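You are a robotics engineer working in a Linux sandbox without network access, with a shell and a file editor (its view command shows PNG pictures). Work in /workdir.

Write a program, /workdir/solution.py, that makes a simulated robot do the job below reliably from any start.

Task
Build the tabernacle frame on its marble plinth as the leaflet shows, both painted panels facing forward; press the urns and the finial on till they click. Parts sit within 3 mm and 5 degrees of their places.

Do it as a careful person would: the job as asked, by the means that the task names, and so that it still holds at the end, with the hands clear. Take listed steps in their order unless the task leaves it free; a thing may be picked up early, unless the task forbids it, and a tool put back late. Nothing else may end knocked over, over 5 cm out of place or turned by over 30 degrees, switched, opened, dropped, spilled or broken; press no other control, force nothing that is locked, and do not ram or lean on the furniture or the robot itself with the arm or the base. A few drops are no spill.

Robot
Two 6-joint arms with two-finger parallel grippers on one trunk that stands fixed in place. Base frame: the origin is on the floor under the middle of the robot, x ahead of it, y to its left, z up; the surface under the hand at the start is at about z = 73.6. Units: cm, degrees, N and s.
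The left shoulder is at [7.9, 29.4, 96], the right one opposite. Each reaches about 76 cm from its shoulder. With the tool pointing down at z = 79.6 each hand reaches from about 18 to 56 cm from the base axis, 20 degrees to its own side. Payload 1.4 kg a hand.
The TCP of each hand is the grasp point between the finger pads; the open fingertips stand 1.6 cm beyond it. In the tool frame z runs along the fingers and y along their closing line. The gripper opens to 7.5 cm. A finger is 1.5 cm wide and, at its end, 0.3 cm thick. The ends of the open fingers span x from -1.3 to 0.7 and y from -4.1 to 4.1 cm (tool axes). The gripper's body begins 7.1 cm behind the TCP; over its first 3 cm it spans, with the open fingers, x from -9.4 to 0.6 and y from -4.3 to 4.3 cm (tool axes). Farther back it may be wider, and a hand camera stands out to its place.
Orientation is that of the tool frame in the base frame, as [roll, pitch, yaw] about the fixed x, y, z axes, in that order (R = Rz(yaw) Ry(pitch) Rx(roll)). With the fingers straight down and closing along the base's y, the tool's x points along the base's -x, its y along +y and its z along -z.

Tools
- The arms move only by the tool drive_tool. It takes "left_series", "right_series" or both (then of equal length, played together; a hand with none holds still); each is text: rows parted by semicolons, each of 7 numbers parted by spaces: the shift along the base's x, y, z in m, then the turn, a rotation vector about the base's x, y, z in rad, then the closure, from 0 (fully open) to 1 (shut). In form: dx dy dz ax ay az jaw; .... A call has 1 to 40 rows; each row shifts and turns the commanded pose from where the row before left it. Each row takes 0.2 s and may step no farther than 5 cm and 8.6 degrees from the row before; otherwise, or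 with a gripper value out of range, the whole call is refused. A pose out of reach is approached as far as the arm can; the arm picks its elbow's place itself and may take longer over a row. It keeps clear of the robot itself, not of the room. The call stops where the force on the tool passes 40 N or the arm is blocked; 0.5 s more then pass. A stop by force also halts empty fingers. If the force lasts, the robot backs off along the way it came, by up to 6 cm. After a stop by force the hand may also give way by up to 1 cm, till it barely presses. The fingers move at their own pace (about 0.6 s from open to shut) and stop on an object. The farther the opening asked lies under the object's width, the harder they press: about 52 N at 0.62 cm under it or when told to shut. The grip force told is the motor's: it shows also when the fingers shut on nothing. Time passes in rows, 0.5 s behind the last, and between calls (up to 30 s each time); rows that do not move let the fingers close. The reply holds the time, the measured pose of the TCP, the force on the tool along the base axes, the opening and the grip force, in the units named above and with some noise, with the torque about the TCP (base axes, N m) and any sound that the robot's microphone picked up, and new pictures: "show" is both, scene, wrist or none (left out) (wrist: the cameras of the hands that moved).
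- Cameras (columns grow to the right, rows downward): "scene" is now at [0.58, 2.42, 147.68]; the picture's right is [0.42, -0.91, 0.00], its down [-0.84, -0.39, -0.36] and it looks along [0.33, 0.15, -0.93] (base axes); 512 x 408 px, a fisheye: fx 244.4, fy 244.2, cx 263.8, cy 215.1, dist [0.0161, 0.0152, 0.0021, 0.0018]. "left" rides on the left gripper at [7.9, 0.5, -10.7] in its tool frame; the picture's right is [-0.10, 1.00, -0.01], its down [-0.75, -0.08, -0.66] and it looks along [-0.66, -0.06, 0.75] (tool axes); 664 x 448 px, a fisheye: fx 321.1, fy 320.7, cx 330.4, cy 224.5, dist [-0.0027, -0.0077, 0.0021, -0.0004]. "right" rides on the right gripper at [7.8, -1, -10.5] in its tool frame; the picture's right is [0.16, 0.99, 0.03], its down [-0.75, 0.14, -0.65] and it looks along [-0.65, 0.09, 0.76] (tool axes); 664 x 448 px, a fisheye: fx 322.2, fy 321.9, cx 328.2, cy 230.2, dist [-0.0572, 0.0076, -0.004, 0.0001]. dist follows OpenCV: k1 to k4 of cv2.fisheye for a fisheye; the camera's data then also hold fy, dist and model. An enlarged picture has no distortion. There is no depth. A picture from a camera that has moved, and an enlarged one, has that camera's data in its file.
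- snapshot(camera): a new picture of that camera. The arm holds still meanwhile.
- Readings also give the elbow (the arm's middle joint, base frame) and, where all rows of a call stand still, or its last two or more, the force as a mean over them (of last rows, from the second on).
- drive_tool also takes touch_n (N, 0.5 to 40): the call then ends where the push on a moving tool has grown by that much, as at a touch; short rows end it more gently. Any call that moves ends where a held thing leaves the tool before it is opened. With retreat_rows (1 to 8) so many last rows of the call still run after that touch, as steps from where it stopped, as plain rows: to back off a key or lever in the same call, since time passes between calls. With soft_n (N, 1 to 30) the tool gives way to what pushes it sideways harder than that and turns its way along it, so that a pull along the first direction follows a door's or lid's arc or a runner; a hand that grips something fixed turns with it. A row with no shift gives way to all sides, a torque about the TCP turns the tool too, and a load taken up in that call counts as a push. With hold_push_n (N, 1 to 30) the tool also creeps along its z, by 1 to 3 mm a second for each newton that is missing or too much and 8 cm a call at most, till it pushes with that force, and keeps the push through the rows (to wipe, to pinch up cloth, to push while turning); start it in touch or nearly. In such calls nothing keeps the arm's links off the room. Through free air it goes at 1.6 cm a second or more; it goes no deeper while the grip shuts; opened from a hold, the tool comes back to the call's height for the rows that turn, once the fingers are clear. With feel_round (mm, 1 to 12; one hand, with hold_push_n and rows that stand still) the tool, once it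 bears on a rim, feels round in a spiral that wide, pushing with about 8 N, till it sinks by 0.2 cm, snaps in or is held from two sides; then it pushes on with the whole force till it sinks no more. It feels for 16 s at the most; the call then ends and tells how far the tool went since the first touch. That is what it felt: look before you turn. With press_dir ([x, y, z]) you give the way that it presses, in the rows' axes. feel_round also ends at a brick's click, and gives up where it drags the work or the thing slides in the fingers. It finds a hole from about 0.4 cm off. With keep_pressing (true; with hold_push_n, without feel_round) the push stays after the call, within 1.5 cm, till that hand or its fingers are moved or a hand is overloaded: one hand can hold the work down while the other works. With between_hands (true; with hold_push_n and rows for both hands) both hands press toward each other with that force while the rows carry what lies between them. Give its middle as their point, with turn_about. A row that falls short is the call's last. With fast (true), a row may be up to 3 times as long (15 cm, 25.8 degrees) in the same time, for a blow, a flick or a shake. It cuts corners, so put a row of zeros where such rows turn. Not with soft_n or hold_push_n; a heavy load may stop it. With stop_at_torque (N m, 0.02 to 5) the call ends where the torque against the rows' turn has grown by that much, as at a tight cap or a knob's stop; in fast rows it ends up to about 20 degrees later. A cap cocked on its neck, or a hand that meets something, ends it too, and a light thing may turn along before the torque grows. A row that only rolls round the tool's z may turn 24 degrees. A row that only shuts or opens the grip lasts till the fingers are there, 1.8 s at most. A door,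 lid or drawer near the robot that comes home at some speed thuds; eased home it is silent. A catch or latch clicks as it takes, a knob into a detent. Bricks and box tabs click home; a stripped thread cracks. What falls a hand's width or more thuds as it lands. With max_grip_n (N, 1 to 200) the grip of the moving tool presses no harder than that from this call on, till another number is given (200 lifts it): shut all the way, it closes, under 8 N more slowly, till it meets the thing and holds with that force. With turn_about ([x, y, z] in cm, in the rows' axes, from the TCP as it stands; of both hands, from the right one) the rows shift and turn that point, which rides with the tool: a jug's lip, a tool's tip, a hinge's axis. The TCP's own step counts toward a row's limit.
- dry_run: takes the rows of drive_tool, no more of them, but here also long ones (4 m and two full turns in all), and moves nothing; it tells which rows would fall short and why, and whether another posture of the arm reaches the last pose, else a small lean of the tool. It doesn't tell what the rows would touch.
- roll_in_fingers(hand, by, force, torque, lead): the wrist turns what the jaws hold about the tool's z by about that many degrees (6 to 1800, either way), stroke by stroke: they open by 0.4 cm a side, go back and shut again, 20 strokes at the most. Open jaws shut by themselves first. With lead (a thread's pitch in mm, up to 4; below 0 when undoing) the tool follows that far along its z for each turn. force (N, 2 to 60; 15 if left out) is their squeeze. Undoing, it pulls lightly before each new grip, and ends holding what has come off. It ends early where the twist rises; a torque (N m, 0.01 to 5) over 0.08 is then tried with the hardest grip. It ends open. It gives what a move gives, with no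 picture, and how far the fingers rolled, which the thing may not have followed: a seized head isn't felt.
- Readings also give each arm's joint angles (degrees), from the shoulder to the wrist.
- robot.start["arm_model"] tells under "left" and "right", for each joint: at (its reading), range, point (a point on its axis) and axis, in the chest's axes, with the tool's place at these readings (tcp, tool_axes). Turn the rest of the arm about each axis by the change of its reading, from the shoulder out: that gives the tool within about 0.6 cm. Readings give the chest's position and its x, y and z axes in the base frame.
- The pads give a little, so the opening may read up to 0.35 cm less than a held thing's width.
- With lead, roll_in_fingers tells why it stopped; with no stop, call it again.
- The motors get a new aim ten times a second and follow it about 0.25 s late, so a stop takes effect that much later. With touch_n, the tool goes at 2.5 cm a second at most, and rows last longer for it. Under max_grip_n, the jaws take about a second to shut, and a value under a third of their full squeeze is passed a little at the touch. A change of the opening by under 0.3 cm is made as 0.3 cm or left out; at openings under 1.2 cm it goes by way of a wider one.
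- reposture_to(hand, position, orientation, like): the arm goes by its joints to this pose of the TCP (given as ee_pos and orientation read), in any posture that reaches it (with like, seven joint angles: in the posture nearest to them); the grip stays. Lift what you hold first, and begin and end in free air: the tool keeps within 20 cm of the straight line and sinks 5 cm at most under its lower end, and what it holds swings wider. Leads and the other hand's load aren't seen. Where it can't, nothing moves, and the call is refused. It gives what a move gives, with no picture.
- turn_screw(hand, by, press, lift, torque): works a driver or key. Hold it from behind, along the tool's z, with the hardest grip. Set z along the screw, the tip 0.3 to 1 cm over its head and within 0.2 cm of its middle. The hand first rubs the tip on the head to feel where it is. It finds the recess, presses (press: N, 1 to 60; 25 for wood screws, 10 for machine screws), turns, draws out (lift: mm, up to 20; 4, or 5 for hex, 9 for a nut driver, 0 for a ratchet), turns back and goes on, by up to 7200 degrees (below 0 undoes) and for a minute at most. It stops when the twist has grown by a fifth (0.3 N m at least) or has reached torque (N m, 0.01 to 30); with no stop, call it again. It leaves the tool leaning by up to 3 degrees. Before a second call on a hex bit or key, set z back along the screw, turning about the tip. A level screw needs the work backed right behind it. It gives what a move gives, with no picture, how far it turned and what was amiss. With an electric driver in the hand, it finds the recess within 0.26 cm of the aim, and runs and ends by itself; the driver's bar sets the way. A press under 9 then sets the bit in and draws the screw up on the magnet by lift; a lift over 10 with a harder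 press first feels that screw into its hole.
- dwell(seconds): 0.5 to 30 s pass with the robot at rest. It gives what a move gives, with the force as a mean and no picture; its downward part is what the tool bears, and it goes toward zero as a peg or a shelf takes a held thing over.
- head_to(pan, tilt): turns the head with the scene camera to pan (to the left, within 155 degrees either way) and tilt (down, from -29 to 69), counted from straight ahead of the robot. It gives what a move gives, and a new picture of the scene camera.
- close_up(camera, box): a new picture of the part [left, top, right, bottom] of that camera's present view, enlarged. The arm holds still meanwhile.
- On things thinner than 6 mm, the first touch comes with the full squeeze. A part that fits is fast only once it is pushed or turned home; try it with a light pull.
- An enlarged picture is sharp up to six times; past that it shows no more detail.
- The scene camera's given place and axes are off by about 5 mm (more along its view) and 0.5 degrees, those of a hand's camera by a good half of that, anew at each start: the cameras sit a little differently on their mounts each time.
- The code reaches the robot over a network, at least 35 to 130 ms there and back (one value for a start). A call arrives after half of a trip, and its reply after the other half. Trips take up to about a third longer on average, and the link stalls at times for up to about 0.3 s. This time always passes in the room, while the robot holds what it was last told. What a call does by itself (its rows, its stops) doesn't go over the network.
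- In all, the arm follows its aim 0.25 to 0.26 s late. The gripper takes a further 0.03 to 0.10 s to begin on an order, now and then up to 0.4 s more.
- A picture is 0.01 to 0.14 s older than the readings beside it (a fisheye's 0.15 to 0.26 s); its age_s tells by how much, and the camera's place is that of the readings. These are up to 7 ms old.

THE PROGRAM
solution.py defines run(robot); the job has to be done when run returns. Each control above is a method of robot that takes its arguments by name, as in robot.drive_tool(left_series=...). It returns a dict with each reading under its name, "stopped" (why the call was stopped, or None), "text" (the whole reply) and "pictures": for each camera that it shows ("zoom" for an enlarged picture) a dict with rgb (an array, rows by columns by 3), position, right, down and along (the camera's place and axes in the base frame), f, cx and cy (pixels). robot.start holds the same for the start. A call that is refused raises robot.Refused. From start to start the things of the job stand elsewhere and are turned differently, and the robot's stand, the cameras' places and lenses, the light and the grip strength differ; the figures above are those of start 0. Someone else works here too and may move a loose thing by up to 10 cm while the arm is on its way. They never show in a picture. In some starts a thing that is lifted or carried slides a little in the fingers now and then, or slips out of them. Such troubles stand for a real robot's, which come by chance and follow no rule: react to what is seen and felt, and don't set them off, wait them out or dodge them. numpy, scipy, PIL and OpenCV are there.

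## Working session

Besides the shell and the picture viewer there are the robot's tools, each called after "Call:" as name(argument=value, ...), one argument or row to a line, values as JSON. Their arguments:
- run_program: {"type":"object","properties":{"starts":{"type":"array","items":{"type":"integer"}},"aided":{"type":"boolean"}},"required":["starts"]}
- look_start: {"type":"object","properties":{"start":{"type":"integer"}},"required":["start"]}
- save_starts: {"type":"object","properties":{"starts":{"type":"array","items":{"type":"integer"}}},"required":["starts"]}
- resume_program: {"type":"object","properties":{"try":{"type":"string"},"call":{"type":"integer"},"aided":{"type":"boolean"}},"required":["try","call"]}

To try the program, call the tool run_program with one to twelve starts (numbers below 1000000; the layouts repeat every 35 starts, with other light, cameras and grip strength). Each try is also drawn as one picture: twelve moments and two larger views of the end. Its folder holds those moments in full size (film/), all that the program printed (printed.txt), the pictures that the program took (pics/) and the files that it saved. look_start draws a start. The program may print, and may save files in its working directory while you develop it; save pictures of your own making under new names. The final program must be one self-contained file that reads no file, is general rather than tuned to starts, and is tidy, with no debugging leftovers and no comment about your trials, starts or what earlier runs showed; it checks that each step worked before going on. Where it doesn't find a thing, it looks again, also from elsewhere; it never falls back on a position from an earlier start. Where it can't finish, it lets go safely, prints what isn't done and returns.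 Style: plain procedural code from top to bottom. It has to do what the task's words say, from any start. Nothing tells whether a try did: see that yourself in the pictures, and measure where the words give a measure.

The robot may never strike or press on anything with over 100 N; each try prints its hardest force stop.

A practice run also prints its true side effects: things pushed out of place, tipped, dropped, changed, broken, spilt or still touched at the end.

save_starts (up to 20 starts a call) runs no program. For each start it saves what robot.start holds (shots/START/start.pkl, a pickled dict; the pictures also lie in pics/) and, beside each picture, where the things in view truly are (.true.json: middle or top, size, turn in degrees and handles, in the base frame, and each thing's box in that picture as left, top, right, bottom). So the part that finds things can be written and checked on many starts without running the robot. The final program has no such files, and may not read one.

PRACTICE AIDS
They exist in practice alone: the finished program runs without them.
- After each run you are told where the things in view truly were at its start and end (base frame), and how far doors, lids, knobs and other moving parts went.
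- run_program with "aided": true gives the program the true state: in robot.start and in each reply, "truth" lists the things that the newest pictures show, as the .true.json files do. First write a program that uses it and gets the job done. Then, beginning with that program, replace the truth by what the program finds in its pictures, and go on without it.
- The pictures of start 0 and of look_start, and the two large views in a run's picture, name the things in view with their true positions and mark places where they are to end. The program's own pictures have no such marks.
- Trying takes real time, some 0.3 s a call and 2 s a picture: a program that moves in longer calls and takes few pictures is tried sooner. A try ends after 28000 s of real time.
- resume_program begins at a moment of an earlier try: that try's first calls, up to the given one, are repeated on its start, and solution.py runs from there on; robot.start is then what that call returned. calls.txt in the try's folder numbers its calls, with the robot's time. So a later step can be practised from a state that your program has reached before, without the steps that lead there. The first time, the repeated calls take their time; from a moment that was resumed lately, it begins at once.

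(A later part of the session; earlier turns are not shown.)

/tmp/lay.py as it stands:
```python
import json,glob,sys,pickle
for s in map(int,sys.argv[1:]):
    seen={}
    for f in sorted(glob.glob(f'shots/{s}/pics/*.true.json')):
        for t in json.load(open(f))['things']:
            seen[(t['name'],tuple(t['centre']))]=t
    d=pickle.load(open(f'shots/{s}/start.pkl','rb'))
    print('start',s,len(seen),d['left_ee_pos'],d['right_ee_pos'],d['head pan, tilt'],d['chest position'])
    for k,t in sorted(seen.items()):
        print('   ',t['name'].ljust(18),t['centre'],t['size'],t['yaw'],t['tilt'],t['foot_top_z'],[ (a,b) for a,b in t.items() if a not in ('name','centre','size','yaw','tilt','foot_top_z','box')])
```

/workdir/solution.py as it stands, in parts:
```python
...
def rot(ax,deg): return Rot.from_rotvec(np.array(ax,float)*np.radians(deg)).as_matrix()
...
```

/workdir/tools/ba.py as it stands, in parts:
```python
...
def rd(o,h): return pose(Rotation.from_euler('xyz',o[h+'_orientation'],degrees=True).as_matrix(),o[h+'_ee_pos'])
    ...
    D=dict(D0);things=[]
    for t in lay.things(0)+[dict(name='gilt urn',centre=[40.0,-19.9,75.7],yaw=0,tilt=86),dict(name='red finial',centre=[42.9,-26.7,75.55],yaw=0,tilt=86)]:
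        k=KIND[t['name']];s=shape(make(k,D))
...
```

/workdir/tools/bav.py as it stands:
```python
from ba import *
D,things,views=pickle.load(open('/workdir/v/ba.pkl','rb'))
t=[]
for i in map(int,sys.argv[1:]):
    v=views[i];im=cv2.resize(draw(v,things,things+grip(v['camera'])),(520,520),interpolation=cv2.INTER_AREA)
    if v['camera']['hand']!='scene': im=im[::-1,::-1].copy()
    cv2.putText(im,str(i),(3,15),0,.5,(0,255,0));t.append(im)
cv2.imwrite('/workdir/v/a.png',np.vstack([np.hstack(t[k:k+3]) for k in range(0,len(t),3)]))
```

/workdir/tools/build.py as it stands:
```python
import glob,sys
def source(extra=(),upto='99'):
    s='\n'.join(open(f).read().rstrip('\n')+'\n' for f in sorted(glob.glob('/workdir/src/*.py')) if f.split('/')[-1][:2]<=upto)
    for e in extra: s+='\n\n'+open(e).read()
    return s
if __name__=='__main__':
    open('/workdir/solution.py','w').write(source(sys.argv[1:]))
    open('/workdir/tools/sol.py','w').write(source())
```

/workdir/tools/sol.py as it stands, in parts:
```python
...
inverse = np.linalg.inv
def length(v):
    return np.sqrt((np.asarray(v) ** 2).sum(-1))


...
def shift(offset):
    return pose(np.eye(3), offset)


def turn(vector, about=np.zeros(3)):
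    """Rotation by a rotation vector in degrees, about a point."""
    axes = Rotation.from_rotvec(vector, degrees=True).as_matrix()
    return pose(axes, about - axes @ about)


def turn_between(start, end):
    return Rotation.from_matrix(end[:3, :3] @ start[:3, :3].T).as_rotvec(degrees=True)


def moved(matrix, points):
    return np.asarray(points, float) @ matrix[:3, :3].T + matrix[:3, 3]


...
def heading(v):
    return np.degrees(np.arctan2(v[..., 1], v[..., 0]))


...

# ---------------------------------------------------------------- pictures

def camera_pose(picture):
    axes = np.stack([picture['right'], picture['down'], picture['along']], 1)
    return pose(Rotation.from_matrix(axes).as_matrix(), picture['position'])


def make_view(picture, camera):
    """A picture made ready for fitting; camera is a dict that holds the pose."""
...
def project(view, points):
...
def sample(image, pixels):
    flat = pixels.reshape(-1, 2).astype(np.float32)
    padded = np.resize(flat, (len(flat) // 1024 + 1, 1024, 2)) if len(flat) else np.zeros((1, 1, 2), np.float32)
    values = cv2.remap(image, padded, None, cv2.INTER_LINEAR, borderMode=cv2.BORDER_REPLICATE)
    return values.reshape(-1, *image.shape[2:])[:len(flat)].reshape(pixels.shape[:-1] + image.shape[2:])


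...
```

View /workdir/v/a.png

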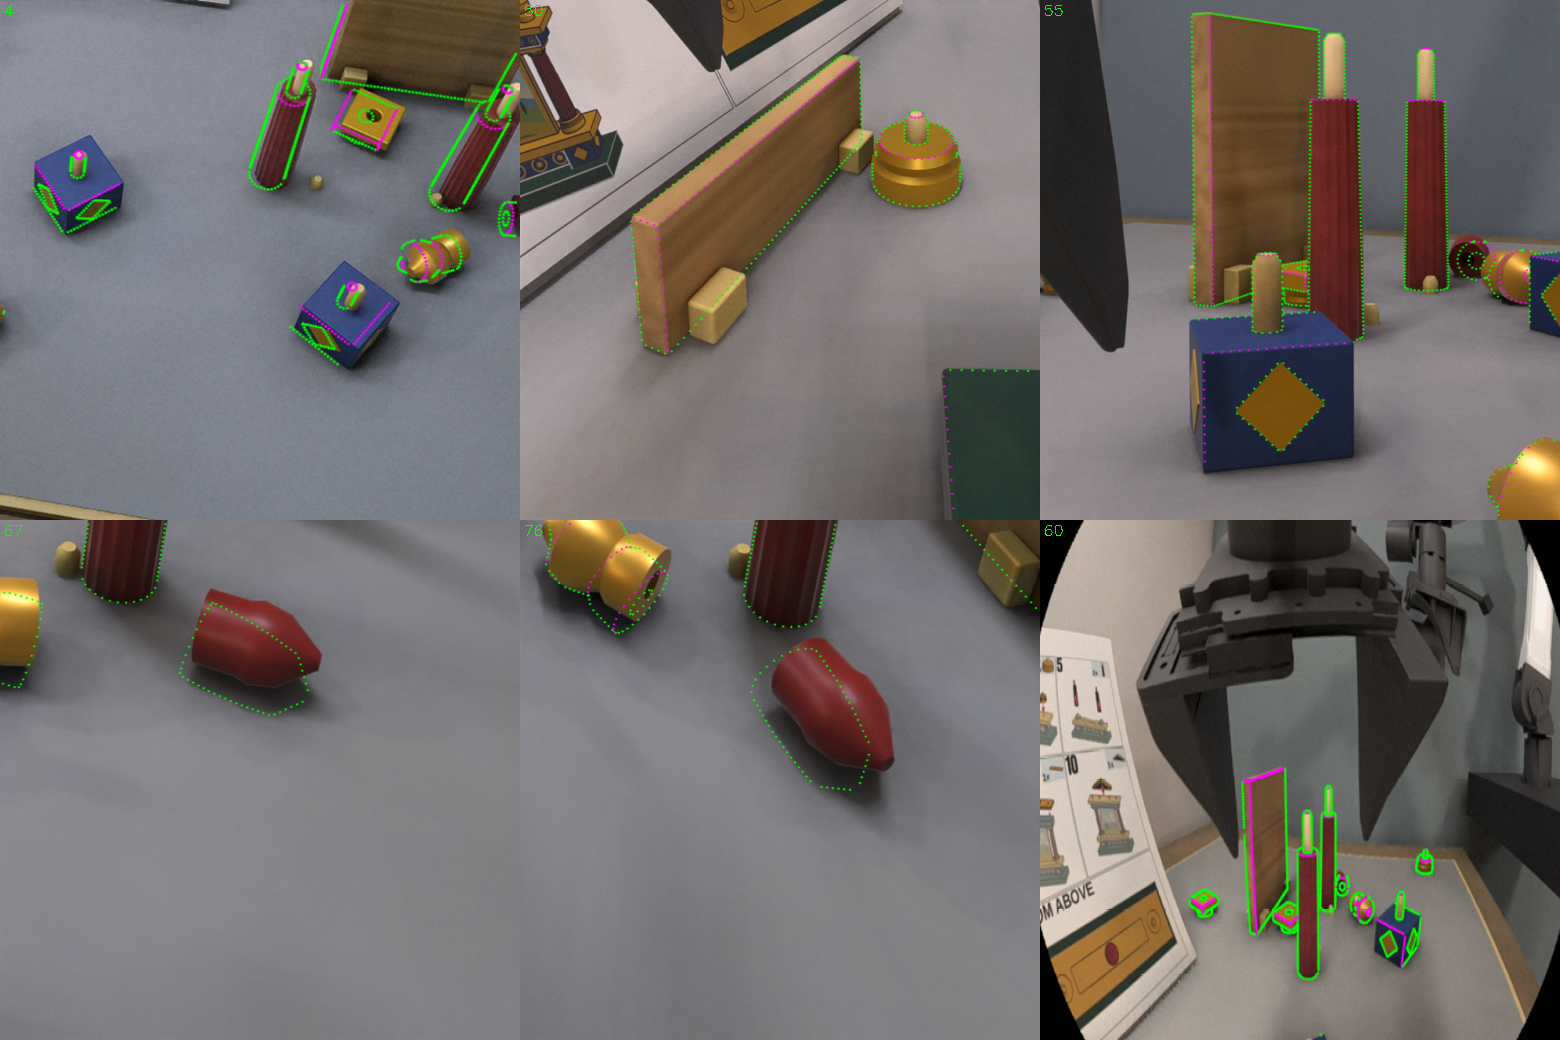

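```bash
cd /workdir; cat > /tmp/g.py <<'E'
import sys; sys.path.insert(0,'/workdir/tools')
from ba import *
D,things,views=pickle.load(open('/workdir/v/ba.pkl','rb'))
def bp(v,x,y,z):
    u=663-np.array([x,y])*664/520;r=v['camera']['pose'][:3,:3]@np.r_[(u-v['centre'])/v['focal'],1];e=v['camera']['pose'][:3,3];return e+r*(z-e[2])/r[2]
a,b=bp(views[67],200,105,75.5),bp(views[67],321,141,75.65);print((a+b)/2,heading(b-a),length(b-a))
for t in things:
    if t['kind']=='urn': print(moved(t['pose'],t['shape']['middle']),heading(t['pose'][:3,2]),t['pose'][2,2])
print([t for t in lay.things(35) if 'urn' in t['name']])
E
python /tmp/g.py
```

```text
[ 44.13018239 -26.24096788  75.575     ] -80.45412153471463 3.0406150656743742
[34.65235125  5.336169   75.6531747 ] -24.047613548401554 0.081755512623041
[ 40.32223399 -19.88220149  75.57941177] 115.76900934928531 0.21290341212135644
[{'name': 'gilt urn', 'centre': [34.7, 5.4, 75.7], 'size': [2.4, 2.4, 3.5], 'yaw': 156.0, 'tilt': 86, 'foot_top_z': [74.4, 77.0], 'box': [205, 273, 215, 286]}, {'name': 'gilt urn', 'centre': [40.4, -19.9, 75.7], 'size': [2.4, 2.4, 3.5], 'yaw': -52.0, 'tilt': 86, 'foot_top_z': [74.4, 77.0], 'box': [289, 248, 300, 259]}]
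```

```bash
cd /workdir; sed -i 's/\[40.0,-19.9,75.7\]/[40.4,-19.9,75.7]/; s/\[42.9,-26.7,75.55\]/[44.1,-26.24,75.56]/; s/hd={.*}\[/hd={34.7:-24,40.4:128,44.1:-80.5}[/' tools/ba.py; python tools/ba.py | tail -3;python tools/bav.py 4 45 56 67 68 63
```

```text
sig 0.03 inl 0.89 med err 0.0187 pp [-0.08 -0.11]
{'span': 7.483, 'pr': 0.398, 'pt': 0.244, 'pc': 0.263, 'hole': 0.438, 'pl': 21.886, 'pw': 7.456, 'ph': 1.905, 'pb': 0.046, 'tw': 1.298, 'th': 3.192, 'tb': 0.284, 'sl': 10.887, 'sw': 0.867, 'dw': 3.812, 'dh': 2.976, 'dp': 4.972, 'db': 0.183, 'dia': 1.145, 'diz': 1.473, 'b1': 1.516, 'bz1': 0.764, 'b2': 1.368, 'bz2': 0.91, 'b3': 1.414, 'bz3': 1.221, 'b4': 1.276, 'bz4': 1.556, 'bp': 2.474, 'c1': 1.07, 'c2': 0.917, 'ch': 9.122, 'cp': 11.642, 'k1': 1.025, 'kz1': 0.008, 'k2': 1.069, 'kz2': 0.046, 'k3': 1.013, 'kz3': 0.822, 'kw': 2.934, 'kh': 1.536, 'gb': 0.007, 'al': 10.67, 'aw': 0.825, 'ah': 3.467, 'wb': 0.048, 'il': 20.525, 'iw': 5.159, 'ih': 1.006, 'isl': 10.791, 'isw': 1.18, 'll': 10.471, 'lw': 0.988, 'lh': 12.988, 'fl': 19.047, 'fw': 3.742, 'fh': 2.09, 'fp': 3.979, 'ol': 21.272, 'ow': 5.501, 'oh': 0.824, 'ot': 0.864, 'ox': 3.396, 'op': 1.785, 'ml': 12.639, 'mw': 2.351, 'me': 0.685, 'mt': 1.044, 'mh': 3.469, 'mp': 4.416, 'mx': 4.701, 'mz': 0.628, 'my': 0.088, 'mu': 2.933, 'u1': 1.033, 'uz1': 0.907, 'u2': 0.851, 'uz2': 1.191, 'u3': 1.184, 'uz3': 1.886, 'u4': 1.179, 'uz4': 2.571, 'u5': 0.683, 'uz5': 2.878, 'u6': 0.273, 'uz6': 3.468, 'uh': 0.401, 'n1': 0.908, 'nz1': 0.971, 'n2': 1.001, 'nz2': 1.395, 'n3': 0.857, 'nz3': 2.08, 'n4': 0.187, 'nz4': 2.959, 'span2': 8.287}
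[0.97, 0.97, 0.81, 0.88, 0.92, 0.94, 0.94, 0.87, 0.91, 0.99, 0.97, 0.93, 0.96, 0.96, 0.99, 0.96, 0.99, 0.98, 0.99, 0.86, 0.95, 0.98, 0.98, 0.83, 0.92, 1.0, 0.94, 0.87, 0.98, 0.99, 0.91, 0.82, 0.86, 1.0, 1.0, 0.9, 0.91, 0.94, 0.89, 0.83, 0.9, 1.0, 1.0, 0.85, 0.9, 0.97, 0.94, 0.8, 0.83, 0.86, 0.89, 0.85, 0.92, 0.83, 0.98, 0.9, 0.77, 0.89, 0.98, 1.0, 0.84, 0.91, 0.91, 0.88, 0.95, 0.86, 0.93, 0.95, 0.98, 1.0, 0.84, 0.9, 0.92, 0.93, 0.77, 0.88, 0.92, 0.99, 0.97, 0.76, 0.92, 0.98, 0.81, 0.79, 0.91, 0.94, 0.96, 0.86, 0.88, 0.99, 0.98, 0.84, 0.9, 0.91, 0.97, 0.89]
```

View /workdir/v/a.png

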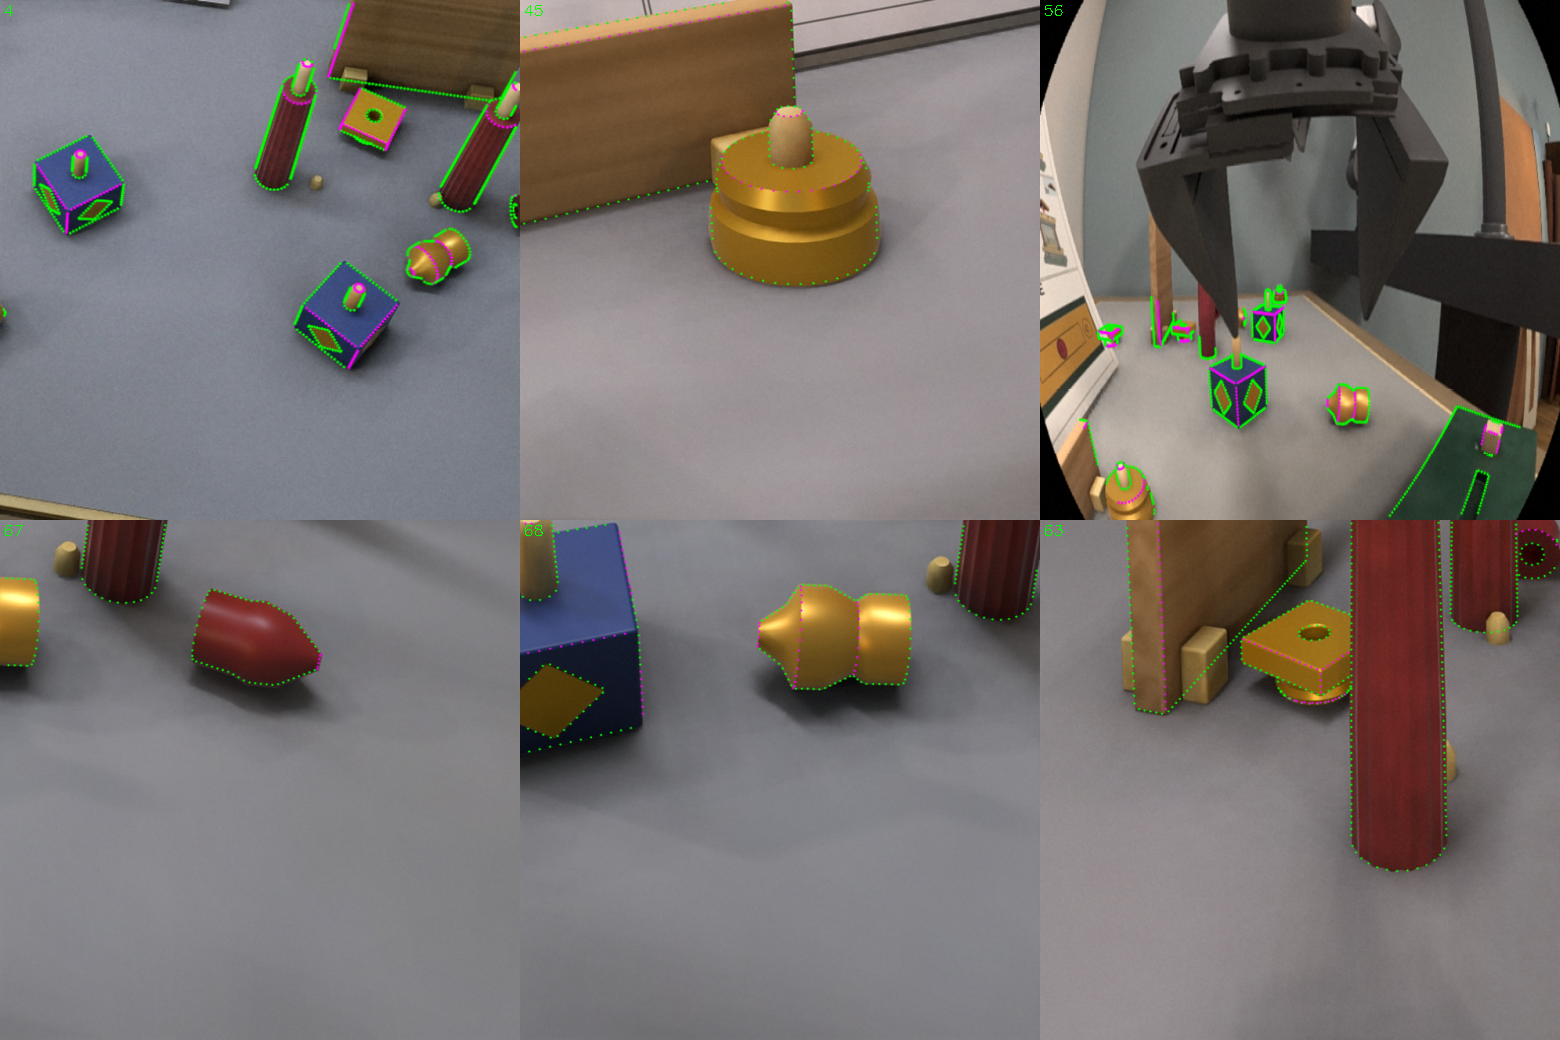

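```bash
cd /workdir; cat > /tmp/g.py <<'E'
import sys; sys.path.insert(0,'/workdir/tools')
from ba import *
np.set_printoptions(precision=2,suppress=True,linewidth=200)
S={}
for s in range(35):
    for t in lay.things(s): S.setdefault(t['name'],{})[s]=np.array(t['size'])
sc=np.array([S['marble plinth'][s][0]/21.9 for s in range(35)])
for it in range(10):
    d={n:np.mean([v/sc[s] for s,v in q.items()],0) for n,q in S.items()}
    sc=np.array([sum(q[s]@d[n] for n,q in S.items() if s in q)/sum(d[n]@d[n] for n,q in S.items() if s in q) for s in range(35)]);sc/=sc[0]
for n in d: print(n,d[n].round(3).tolist())
print(sc.round(4).tolist()); np.save('/workdir/v/scales.npy',sc)
D,things,views=pickle.load(open('/workdir/v/ba.pkl','rb'))
last=None;data={'left':[],'right':[]}
for v in views:
    c=v['camera']
    if c is last: continue
    last=c
    if not c['o']: print('scene',c['pose'][:3,3]-c['given'][:3,3],turn_between(c['given'],c['pose']));continue
    h=c['hand'];R=rd(c['o'],h);T=c['pose']@inverse(c['mount']);E=inverse(R)@T
    q=np.delete(c['o'][h+'_joint angles'],2)
    print(h,q,'world',T[:3,3]-R[:3,3],turn_between(R,T),'tool',E[:3,3],turn_between(np.eye(4),E))
    data[h].append((q,R,T))
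pickle.dump(data,open('/workdir/v/err0.pkl','wb'))
E
python /tmp/g.py
```

```text
marble plinth [21.902, 7.467, 3.184]
blue pedestal [3.775, 3.775, 4.981]
column base [3.184, 3.032, 2.486]
red column [2.094, 2.094, 11.643]
column capital [2.985, 2.985, 1.598]
blue apron panel [10.749, 0.805, 3.537]
gilt sill [20.506, 5.177, 1.188]
landscape panel [10.553, 1.001, 13.039]
blue frieze [18.911, 3.775, 4.075]
gilt cornice [21.311, 5.578, 1.803]
gilt pediment [12.751, 2.382, 4.485]
gilt urn [2.382, 2.382, 3.481]
[1.0, 0.9799, 0.9365, 0.9646, 0.9571, 0.9854, 0.9622, 0.9561, 0.9746, 0.933, 0.9784, 0.9823, 0.9321, 0.9618, 0.967, 0.9521, 1.0, 0.9954, 0.9784, 0.9321, 0.9396, 0.9301, 0.9816, 0.9539, 0.9604, 0.9548, 0.948, 0.9467, 0.9342, 0.9414, 0.9893, 0.9873, 0.9414, 0.9784, 0.9521]
scene [ 0.88 -0.23 -1.87] [ 0.17 -0.08  0.15]
left [-29.   -2.9 129.1  30.9  78.4 -26.2] world [-0.24 -0.37 -0.2 ] [-2.22  2.72  2.87] tool [ 0.31 -0.36  0.07] [ 0.75  2.76 -3.52]
left [-18.7  26.   94.9  35.4  81.4 -17.4] world [-0.28 -0.32 -0.21] [-1.59  3.03  2.85] tool [ 0.34 -0.32  0.07] [ 0.25  2.98 -3.3 ]
left [ -7.4  -2.9 132.2  27.9 109.2  38.5] world [-0.19 -0.2  -0.17] [-0.49  1.34  2.65] tool [0.32 0.02 0.01] [-1.92  1.23 -1.97]
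left [ -3.9  26.6  95.6  35.7 111.3  42. ] world [-0.14 -0.28 -0.23] [-0.1   1.36  2.66] tool [ 0.38 -0.07  0.05] [-2.19  0.94 -1.8 ]
left [-41.8  19.1 105.5  55.9  60.1 -91.8] world [ 0.13 -0.52 -0.14] [-2.51  3.99  1.79] tool [-0.35 -0.24  0.36] [ 3.16  0.68 -3.88]
left [-29.6  45.5  63.8  64.2  60.2 -78.2] world [-0.07 -0.38 -0.22] [-1.84  4.49  2.24] tool [-0.1  -0.3   0.31] [ 2.86  1.49 -4.26]
left [ -3.7  -1.8 135.2  30.2  59.1 -58.8] world [-0.27  0.45 -0.22] [0.1  4.33 2.54] tool [ 0.56 -0.01 -0.12] [ 1.59  2.22 -4.22]
left [ 19.   -3.1 129.5  33.3  89.5  -1.3] world [-0.21  0.7  -0.04] [0.81 2.27 2.85] tool [ 0.42  0.59 -0.12] [-0.97  2.41 -2.69]
left [  2.8  14.  111.1  53.2  65.5 -86.4] world [-0.14  0.39  0.15] [1.5  3.88 2.1 ] tool [ 0.29 -0.13 -0.3 ] [ 2.65  1.54 -3.51]
left [ 20.7  21.1 125.5 -11.7  86.7  -3.3] world [-0.23  0.65 -0.63] [-0.17  3.24  2.55] tool [0.8  0.49 0.1 ] [-0.72  2.86 -2.89]
left [  8.8  35.4  94.5  27.4  55.9 -54. ] world [-0.26  0.32 -0.33] [0.99 4.62 2.14] tool [ 0.51 -0.13 -0.  ] [ 1.68  2.55 -4.19]
left [ 21.   14.4 138.6 -10.2  54.5 -36.6] world [ 0.04  0.95 -0.62] [1.35 4.43 2.42] tool [ 1.04  0.36 -0.27] [ 0.54  2.74 -4.41]
left [ 18.5  36.3  94.2  50.6  44.6 -92. ] world [ 0.09  0.81 -0.13] [3.17 4.1  1.42] tool [ 0.64 -0.19 -0.47] [ 2.46  1.58 -4.51]
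left [ 34.4  31.7  92.7  18.5  62.3 -31.4] world [ 0.04  1.12 -0.67] [2.32 3.87 2.57] tool [ 1.23  0.32 -0.29] [ 0.41  3.21 -4.05]
right [  9.8  -6.6 133.3  27.8  85.6  -9. ] world [ 0.19 -0.5  -0.99] [-1.69  3.68  2.85] tool [ 0.43 -0.54  0.89] [-0.94  4.04 -2.71]
right [ 15.5 -10.8 134.9  16.6  89.9   0.3] world [ 0.34 -0.66 -1.5 ] [-2.86  3.53  2.66] tool [ 0.82 -0.73  1.26] [-0.25  4.17 -3.21]
right [ -1.7   3.1 122.3  41.3  68.2 -58.9] world [ 0.18  0.28 -0.69] [-0.1   3.04  2.94] tool [-0.01 -0.    0.77] [-3.59  1.59 -1.57]
right [  2.4  -7.9 136.1  37.4  95.   21.5] world [-0.14 -0.2  -0.71] [-0.48  4.22  3.06] tool [ 0.24 -0.25  0.67] [ 1.01  3.85 -3.4 ]
right [ 24.1  -5.7 155.6  -9.3 113.5  26.2] world [ 0.41 -1.07 -1.4 ] [-3.88  4.28  2.47] tool [ 0.56 -0.98  1.41] [ 1.52  3.51 -4.98]
right [ 40.7  19.5 117.8   9.3  79.2 -16.1] world [ 0.91 -1.48 -1.42] [-4.2   1.77  2.63] tool [ 1.49 -1.52  0.69] [-1.06  4.52 -2.49]
right [ 51.8  32.1  98.9  10.3  78.3 -14.3] world [ 1.31 -1.66 -1.84] [-4.93  0.76  2.52] tool [ 2.04 -1.79  0.69] [-0.9   4.89 -2.55]
```

```bash
cd /workdir; cat > tools/errfit.py <<'E'
import sys; sys.path.insert(0,'/workdir/tools')
from sol import *
import pickle
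from scipy.optimize import least_squares
np.set_printoptions(precision=2,suppress=True,linewidth=200)
def chain(h,q):
    sg=-1 if h=='left' else 1
    F=[shift([6,-30*sg,96])@turn(sg*q[0]*Z)]
    F.append(F[-1]@shift(2*X)@turn(q[1]*Y))
    F.append(F[-1]@shift(26.4*Z)@turn((q[2]-13.75)*Y))
    F.append(F[-1]@shift(25.22*Z)@turn((q[3]+13.75)*Y))
    F.append(F[-1]@shift(7.4*Z)@turn(sg*(q[4]-90)*X))
    F.append(F[-1]@turn(sg*q[5]*Z))
    F.append(F[-1]@shift([4.38,0,16.64]))
    return F,[sg*Z,Y,Y,Y,sg*X,sg*Z]
def grav(h,q):
    F,ax=chain(h,q)
    M=[(1,1.47,[0,0,13]),(2,.98,[0,0,12.5]),(3,.47,[0,0,6]),(4,.37,[0,0,1]),(5,.7,[0,0,8])]
    return np.array([sum(np.cross(moved(F[k],c)-F[j][:3,3],-Z*m*.0981)@(F[j][:3,:3]@ax[j]) for k,m,c in M if k>=j) for j in range(6)])
if __name__=='__main__':
  data=pickle.load(open(sys.argv[1],'rb'))
  for h in data:
    for use in (0,1):
        def res(p):
            r=[]
            for q,R,T in data[h]:
                P=R@inverse(chain(h,q)[0][-1])@chain(h,q+p[:6]+use*p[12:]*grav(h,q))[0][-1]@shift(p[6:9])@turn(p[9:12])
                r.append(np.r_[T[:3,3]-P[:3,3],turn_between(P,T)])
            return np.array(r)
        f=least_squares(lambda p:np.r_[(res(p)*[10,10,10,5,5,5]).ravel(),p/np.r_[[3]*6,[.3]*6,[1]*6]],np.zeros(18))
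        print(h,use,f.x,'rms',res(f.x).std(0),'max',abs(res(f.x)).max(0))
    print(res(f.x))
E
python tools/errfit.py v/err0.pkl
```

```text
left 0 [ 0.35  1.91 -1.33  2.    1.14  3.03 -0.18  0.34 -0.56  0.3   0.13 -0.06  0.    0.    0.    0.    0.    0.  ] rms [0.14 0.38 0.21 0.33 0.14 0.17] max [0.47 0.68 0.35 0.63 0.36 0.34]
left 1 [ 0.37  3.   -2.66  1.75  1.17  3.02 -0.39  0.29 -0.68  0.39 -0.39 -0.05  0.   -0.1   0.27  0.39  1.66  0.  ] rms [0.13 0.37 0.14 0.32 0.27 0.16] max [0.43 0.61 0.22 0.62 0.49 0.28]
[[ 0.13 -0.43 -0.17 -0.15 -0.33  0.09]
 [ 0.09 -0.35  0.11 -0.25  0.26  0.05]
 [ 0.25 -0.26 -0.22 -0.07 -0.32  0.19]
 [ 0.33 -0.25  0.01  0.13  0.18  0.24]
 [ 0.43 -0.59 -0.11 -0.58 -0.23 -0.28]
 [ 0.34 -0.36  0.07 -0.62  0.38 -0.03]
 [ 0.01  0.09 -0.2  -0.   -0.42  0.1 ]
 [-0.04  0.4  -0.13  0.12 -0.49  0.05]
 [ 0.02  0.2   0.11  0.14 -0.31 -0.23]
 [ 0.24  0.3  -0.02  0.27  0.06  0.1 ]
 [ 0.1  -0.05  0.18  0.15  0.26 -0.27]
 [ 0.13  0.43 -0.13  0.27 -0.1   0.04]
 [ 0.17  0.33  0.17  0.16  0.09 -0.08]
 [ 0.27  0.61  0.08  0.59 -0.07  0.04]]
right 0 [-2.17  3.01 -1.78  2.85 -0.69 -4.98 -0.41  0.42  0.34 -0.49  0.3  -0.08  0.    0.    0.    0.    0.    0.  ] rms [0.16 0.49 0.23 0.43 0.33 0.1 ] max [0.47 0.73 0.38 0.91 0.65 0.21]
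right 1 [-2.18  2.62 -3.13  2.82 -0.73 -5.01 -0.45  0.39  0.49 -0.45  0.16 -0.08  0.    0.02  0.25  0.64  0.64  0.  ] rms [0.16 0.47 0.21 0.38 0.36 0.09] max [0.4  0.69 0.34 0.69 0.62 0.19]
[[ 0.14  0.22 -0.05 -0.09 -0.11 -0.08]
 [ 0.11  0.28 -0.28  0.36 -0.4   0.07]
 [ 0.4   0.69  0.17  0.08  0.61  0.19]
 [-0.09  0.61 -0.05 -0.49 -0.09  0.04]
 [ 0.03  0.05 -0.34  0.18 -0.62  0.13]
 [ 0.27 -0.56  0.21 -0.58  0.09 -0.04]
 [ 0.31 -0.59  0.24 -0.69  0.04  0.03]]
```

```bash
cd /workdir; cat > /tmp/g.py <<'E'
import sys; sys.path.insert(0,'/workdir/tools')
from errfit import *
data=pickle.load(open(sys.argv[1],'rb'))
for h in data:
    for ug,ut,ur,ugain in ((0,1,0,0),(0,1,1,0),(1,1,0,0),(1,1,1,0),(0,0,0,1),(1,0,0,1),(1,1,1,1)):
        def res(p):
            r=[]
            for q,R,T in data[h]:
                P=shift(ut*p[18:21])@turn(ur*p[21:24],chain(h,q)[0][0][:3,3])@R@inverse(chain(h,q)[0][-1])@chain(h,q+p[:6]+ug*p[12:18]*G[tuple(q)]+ugain*p[24:]*(q-[0,20,100,50,90,0])/100)[0][-1]@shift(p[6:9])@turn(p[9:12])
                r.append(np.r_[T[:3,3]-P[:3,3],turn_between(P,T)])
            return np.array(r)
        G={tuple(q):grav(h,q) for q,_,_ in data[h]}
        f=least_squares(lambda p:np.r_[(res(p)*[20,20,20,10,10,10]).ravel(),p/np.r_[[3]*6,[.3]*6,[1]*6,[2]*6,[3]*6]],np.zeros(30))
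        print(h,ug,ut,ur,ugain,'rms',res(f.x).std(0),f.x.reshape(-1,6).round(2).tolist())
E
python /tmp/g.py v/err0.pkl
```

```text
left 0 1 0 0 rms [0.06 0.08 0.07 0.3  0.14 0.16] [[0.54, -0.01, 0.65, 2.1, 1.23, 3.16], [0.05, 0.24, -0.48, 0.21, 0.0, -0.05], [0.0, 0.0, 0.0, -0.0, -0.0, -0.0], [1.17, 0.11, -0.1, 0.0, 0.0, 0.0], [0.0, 0.0, 0.0, 0.0, 0.0, 0.0]]
left 0 1 1 0 rms [0.05 0.07 0.05 0.09 0.13 0.13] [[0.25, 0.84, 0.24, 2.46, 1.42, 3.3], [0.03, 0.26, -0.53, 0.15, 0.05, -0.05], [0.0, -0.0, 0.0, 0.0, -0.0, 0.0], [1.06, 0.19, -0.33, -0.22, -0.91, -0.48], [0.0, 0.0, 0.0, 0.0, 0.0, 0.0]]
left 1 1 0 0 rms [0.05 0.08 0.07 0.28 0.09 0.15] [[0.53, -0.52, 0.08, 2.28, 1.2, 3.13], [-0.01, 0.21, -0.34, 0.24, -0.28, -0.05], [0.0, 0.04, 0.11, 0.37, 1.08, 0.0], [1.21, 0.13, -0.09, 0.0, 0.0, 0.0], [0.0, 0.0, 0.0, 0.0, 0.0, 0.0]]
left 1 1 1 0 rms [0.05 0.07 0.04 0.06 0.04 0.11] [[0.46, 0.21, -0.04, 2.65, 1.51, 3.26], [-0.0, 0.22, -0.44, 0.21, -0.12, -0.05], [0.0, 0.04, 0.04, 0.42, 0.49, -0.0], [1.12, 0.2, -0.41, -0.28, -0.86, -0.25], [0.0, 0.0, 0.0, 0.0, 0.0, 0.0]]
left 0 0 0 1 rms [0.11 0.17 0.13 0.33 0.27 0.38] [[0.4, 2.04, -1.54, 2.07, 1.19, 3.12], [-0.12, 0.29, -0.54, 0.39, -0.07, -0.05], [0.0, 0.0, -0.0, -0.0, 0.0, 0.0], [-0.0, 0.0, 0.0, 0.0, 0.0, 0.0], [-1.84, -1.64, -0.48, -0.55, -0.51, -0.02]]
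left 1 0 0 1 rms [0.1  0.17 0.13 0.3  0.26 0.38] [[0.39, 1.69, -1.42, 1.76, 1.28, 3.12], [-0.19, 0.24, -0.56, 0.52, -0.17, -0.05], [-0.0, 0.05, -0.03, 1.12, -3.18, 0.0], [0.0, 0.0, 0.0, 0.0, 0.0, -0.0], [-1.76, -1.95, 0.06, 1.21, -3.59, -0.09]]
left 1 1 1 1 rms [0.04 0.07 0.04 0.07 0.04 0.09] [[0.45, -0.03, 0.16, 2.66, 1.46, 3.31], [-0.01, 0.23, -0.4, 0.19, -0.23, -0.05], [-0.0, 0.07, 0.01, 0.58, -0.51, 0.0], [1.14, 0.21, -0.34, -0.26, -0.79, -0.27], [0.07, -0.3, 0.1, 0.3, -1.28, 0.19]]
right 0 1 0 0 rms [0.08 0.12 0.14 0.41 0.09 0.07] [[-0.54, 0.43, 1.58, 2.49, -0.03, -3.64], [0.03, 0.14, 0.16, -0.27, -0.12, -0.05], [-0.0, 0.0, -0.0, -0.0, -0.0, 0.0], [2.06, 0.23, 0.28, 0.0, 0.0, 0.0], [0.0, 0.0, 0.0, 0.0, 0.0, 0.0]]
right 0 1 1 0 rms [0.03 0.04 0.03 0.06 0.04 0.1 ] [[-0.06, 0.54, 1.09, 3.87, -0.61, -2.99], [-0.04, -0.07, 0.15, -0.18, 0.02, -0.02], [0.0, 0.0, 0.0, -0.0, -0.0, 0.0], [2.08, 0.14, -0.42, -0.31, -1.47, -0.11], [0.0, 0.0, 0.0, 0.0, 0.0, 0.0]]
right 1 1 0 0 rms [0.03 0.04 0.06 0.19 0.21 0.08] [[-0.55, -2.13, 1.19, 4.06, -0.36, -3.71], [-0.16, -0.03, 0.13, 0.07, -0.09, -0.04], [0.0, 0.18, 0.04, 0.13, 0.69, -0.0], [2.18, 0.32, -0.46, 0.0, 0.0, 0.0], [0.0, 0.0, 0.0, 0.0, 0.0, 0.0]]
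right 1 1 1 0 rms [0.02 0.03 0.04 0.03 0.05 0.07] [[-0.05, -0.23, 1.02, 4.13, -0.45, -3.15], [-0.09, -0.09, 0.16, -0.05, -0.08, -0.02], [-0.0, 0.07, 0.02, 0.09, 0.59, -0.0], [2.13, 0.18, -0.49, -0.04, -1.23, -0.13], [0.0, 0.0, 0.0, 0.0, 0.0, 0.0]]
right 0 0 0 1 rms [0.08 0.22 0.2  0.33 0.28 0.51] [[-0.68, 2.22, -1.72, 3.24, -0.35, -4.23], [-0.07, 0.04, 0.7, -0.45, 0.2, -0.05], [-0.0, 0.0, -0.0, -0.0, 0.0, 0.0], [-0.0, 0.0, -0.0, 0.0, -0.0, -0.0], [-2.92, -2.49, -2.83, -2.53, 0.03, -0.18]]
right 1 0 0 1 rms [0.09 0.22 0.2  0.32 0.28 0.51] [[-0.68, 2.02, -1.39, 3.18, -0.33, -4.23], [-0.04, 0.05, 0.7, -0.47, 0.26, -0.05], [0.0, 0.02, -0.06, 0.08, -1.5, 0.0], [0.0, -0.0, 0.0, -0.0, 0.0, 0.0], [-2.92, -2.87, -2.89, -2.4, -1.07, -0.22]]
right 1 1 1 1 rms [0.02 0.03 0.02 0.02 0.03 0.04] [[0.04, -0.3, 0.21, 4.35, -0.47, -3.04], [-0.1, -0.07, 0.2, -0.04, -0.13, -0.03], [0.0, 0.09, 0.13, -0.28, 0.0, 0.0], [2.12, 0.09, -0.47, -0.08, -1.27, -0.08], [-0.24, -0.17, 0.43, -0.51, -0.7, 0.17]]
```

```bash
cd /workdir
cat > /tmp/g.py <<'E'
import sys; sys.path.insert(0,'/workdir/tools')
from ba import *
t=[]
for s in [0,1,2,3,7,12,20,23,27,28,33,35]:
    d=pickle.load(open(f'/workdir/shots/{s}/start.pkl','rb'));p=d['pictures']['scene']
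    v=make_view(p,dict(pose=camera_pose(p)))
    yy,xx=np.meshgrid(np.arange(85,-75,-1/3.2),np.arange(105,5,-1/3.2))
    im=sample(v['rgb'],project(v,np.stack([xx,yy,0*xx+74.5],-1))).astype(np.uint8)[...,::-1].copy()
    for y in range(-60,81,20):
        for x in range(20,101,20): cv2.circle(im,(int((85-y)*3.2),int((105-x)*3.2)),2,(0,255,0) if y else (0,0,255),-1)
    cv2.putText(im,str(s),(3,15),0,.5,(0,255,0));t.append(im)
cv2.imwrite('/workdir/v/a.png',np.vstack([np.hstack(t[k:k+3]) for k in range(0,len(t),3)]))
E
python /tmp/g.py
```

```text
(no output)
```

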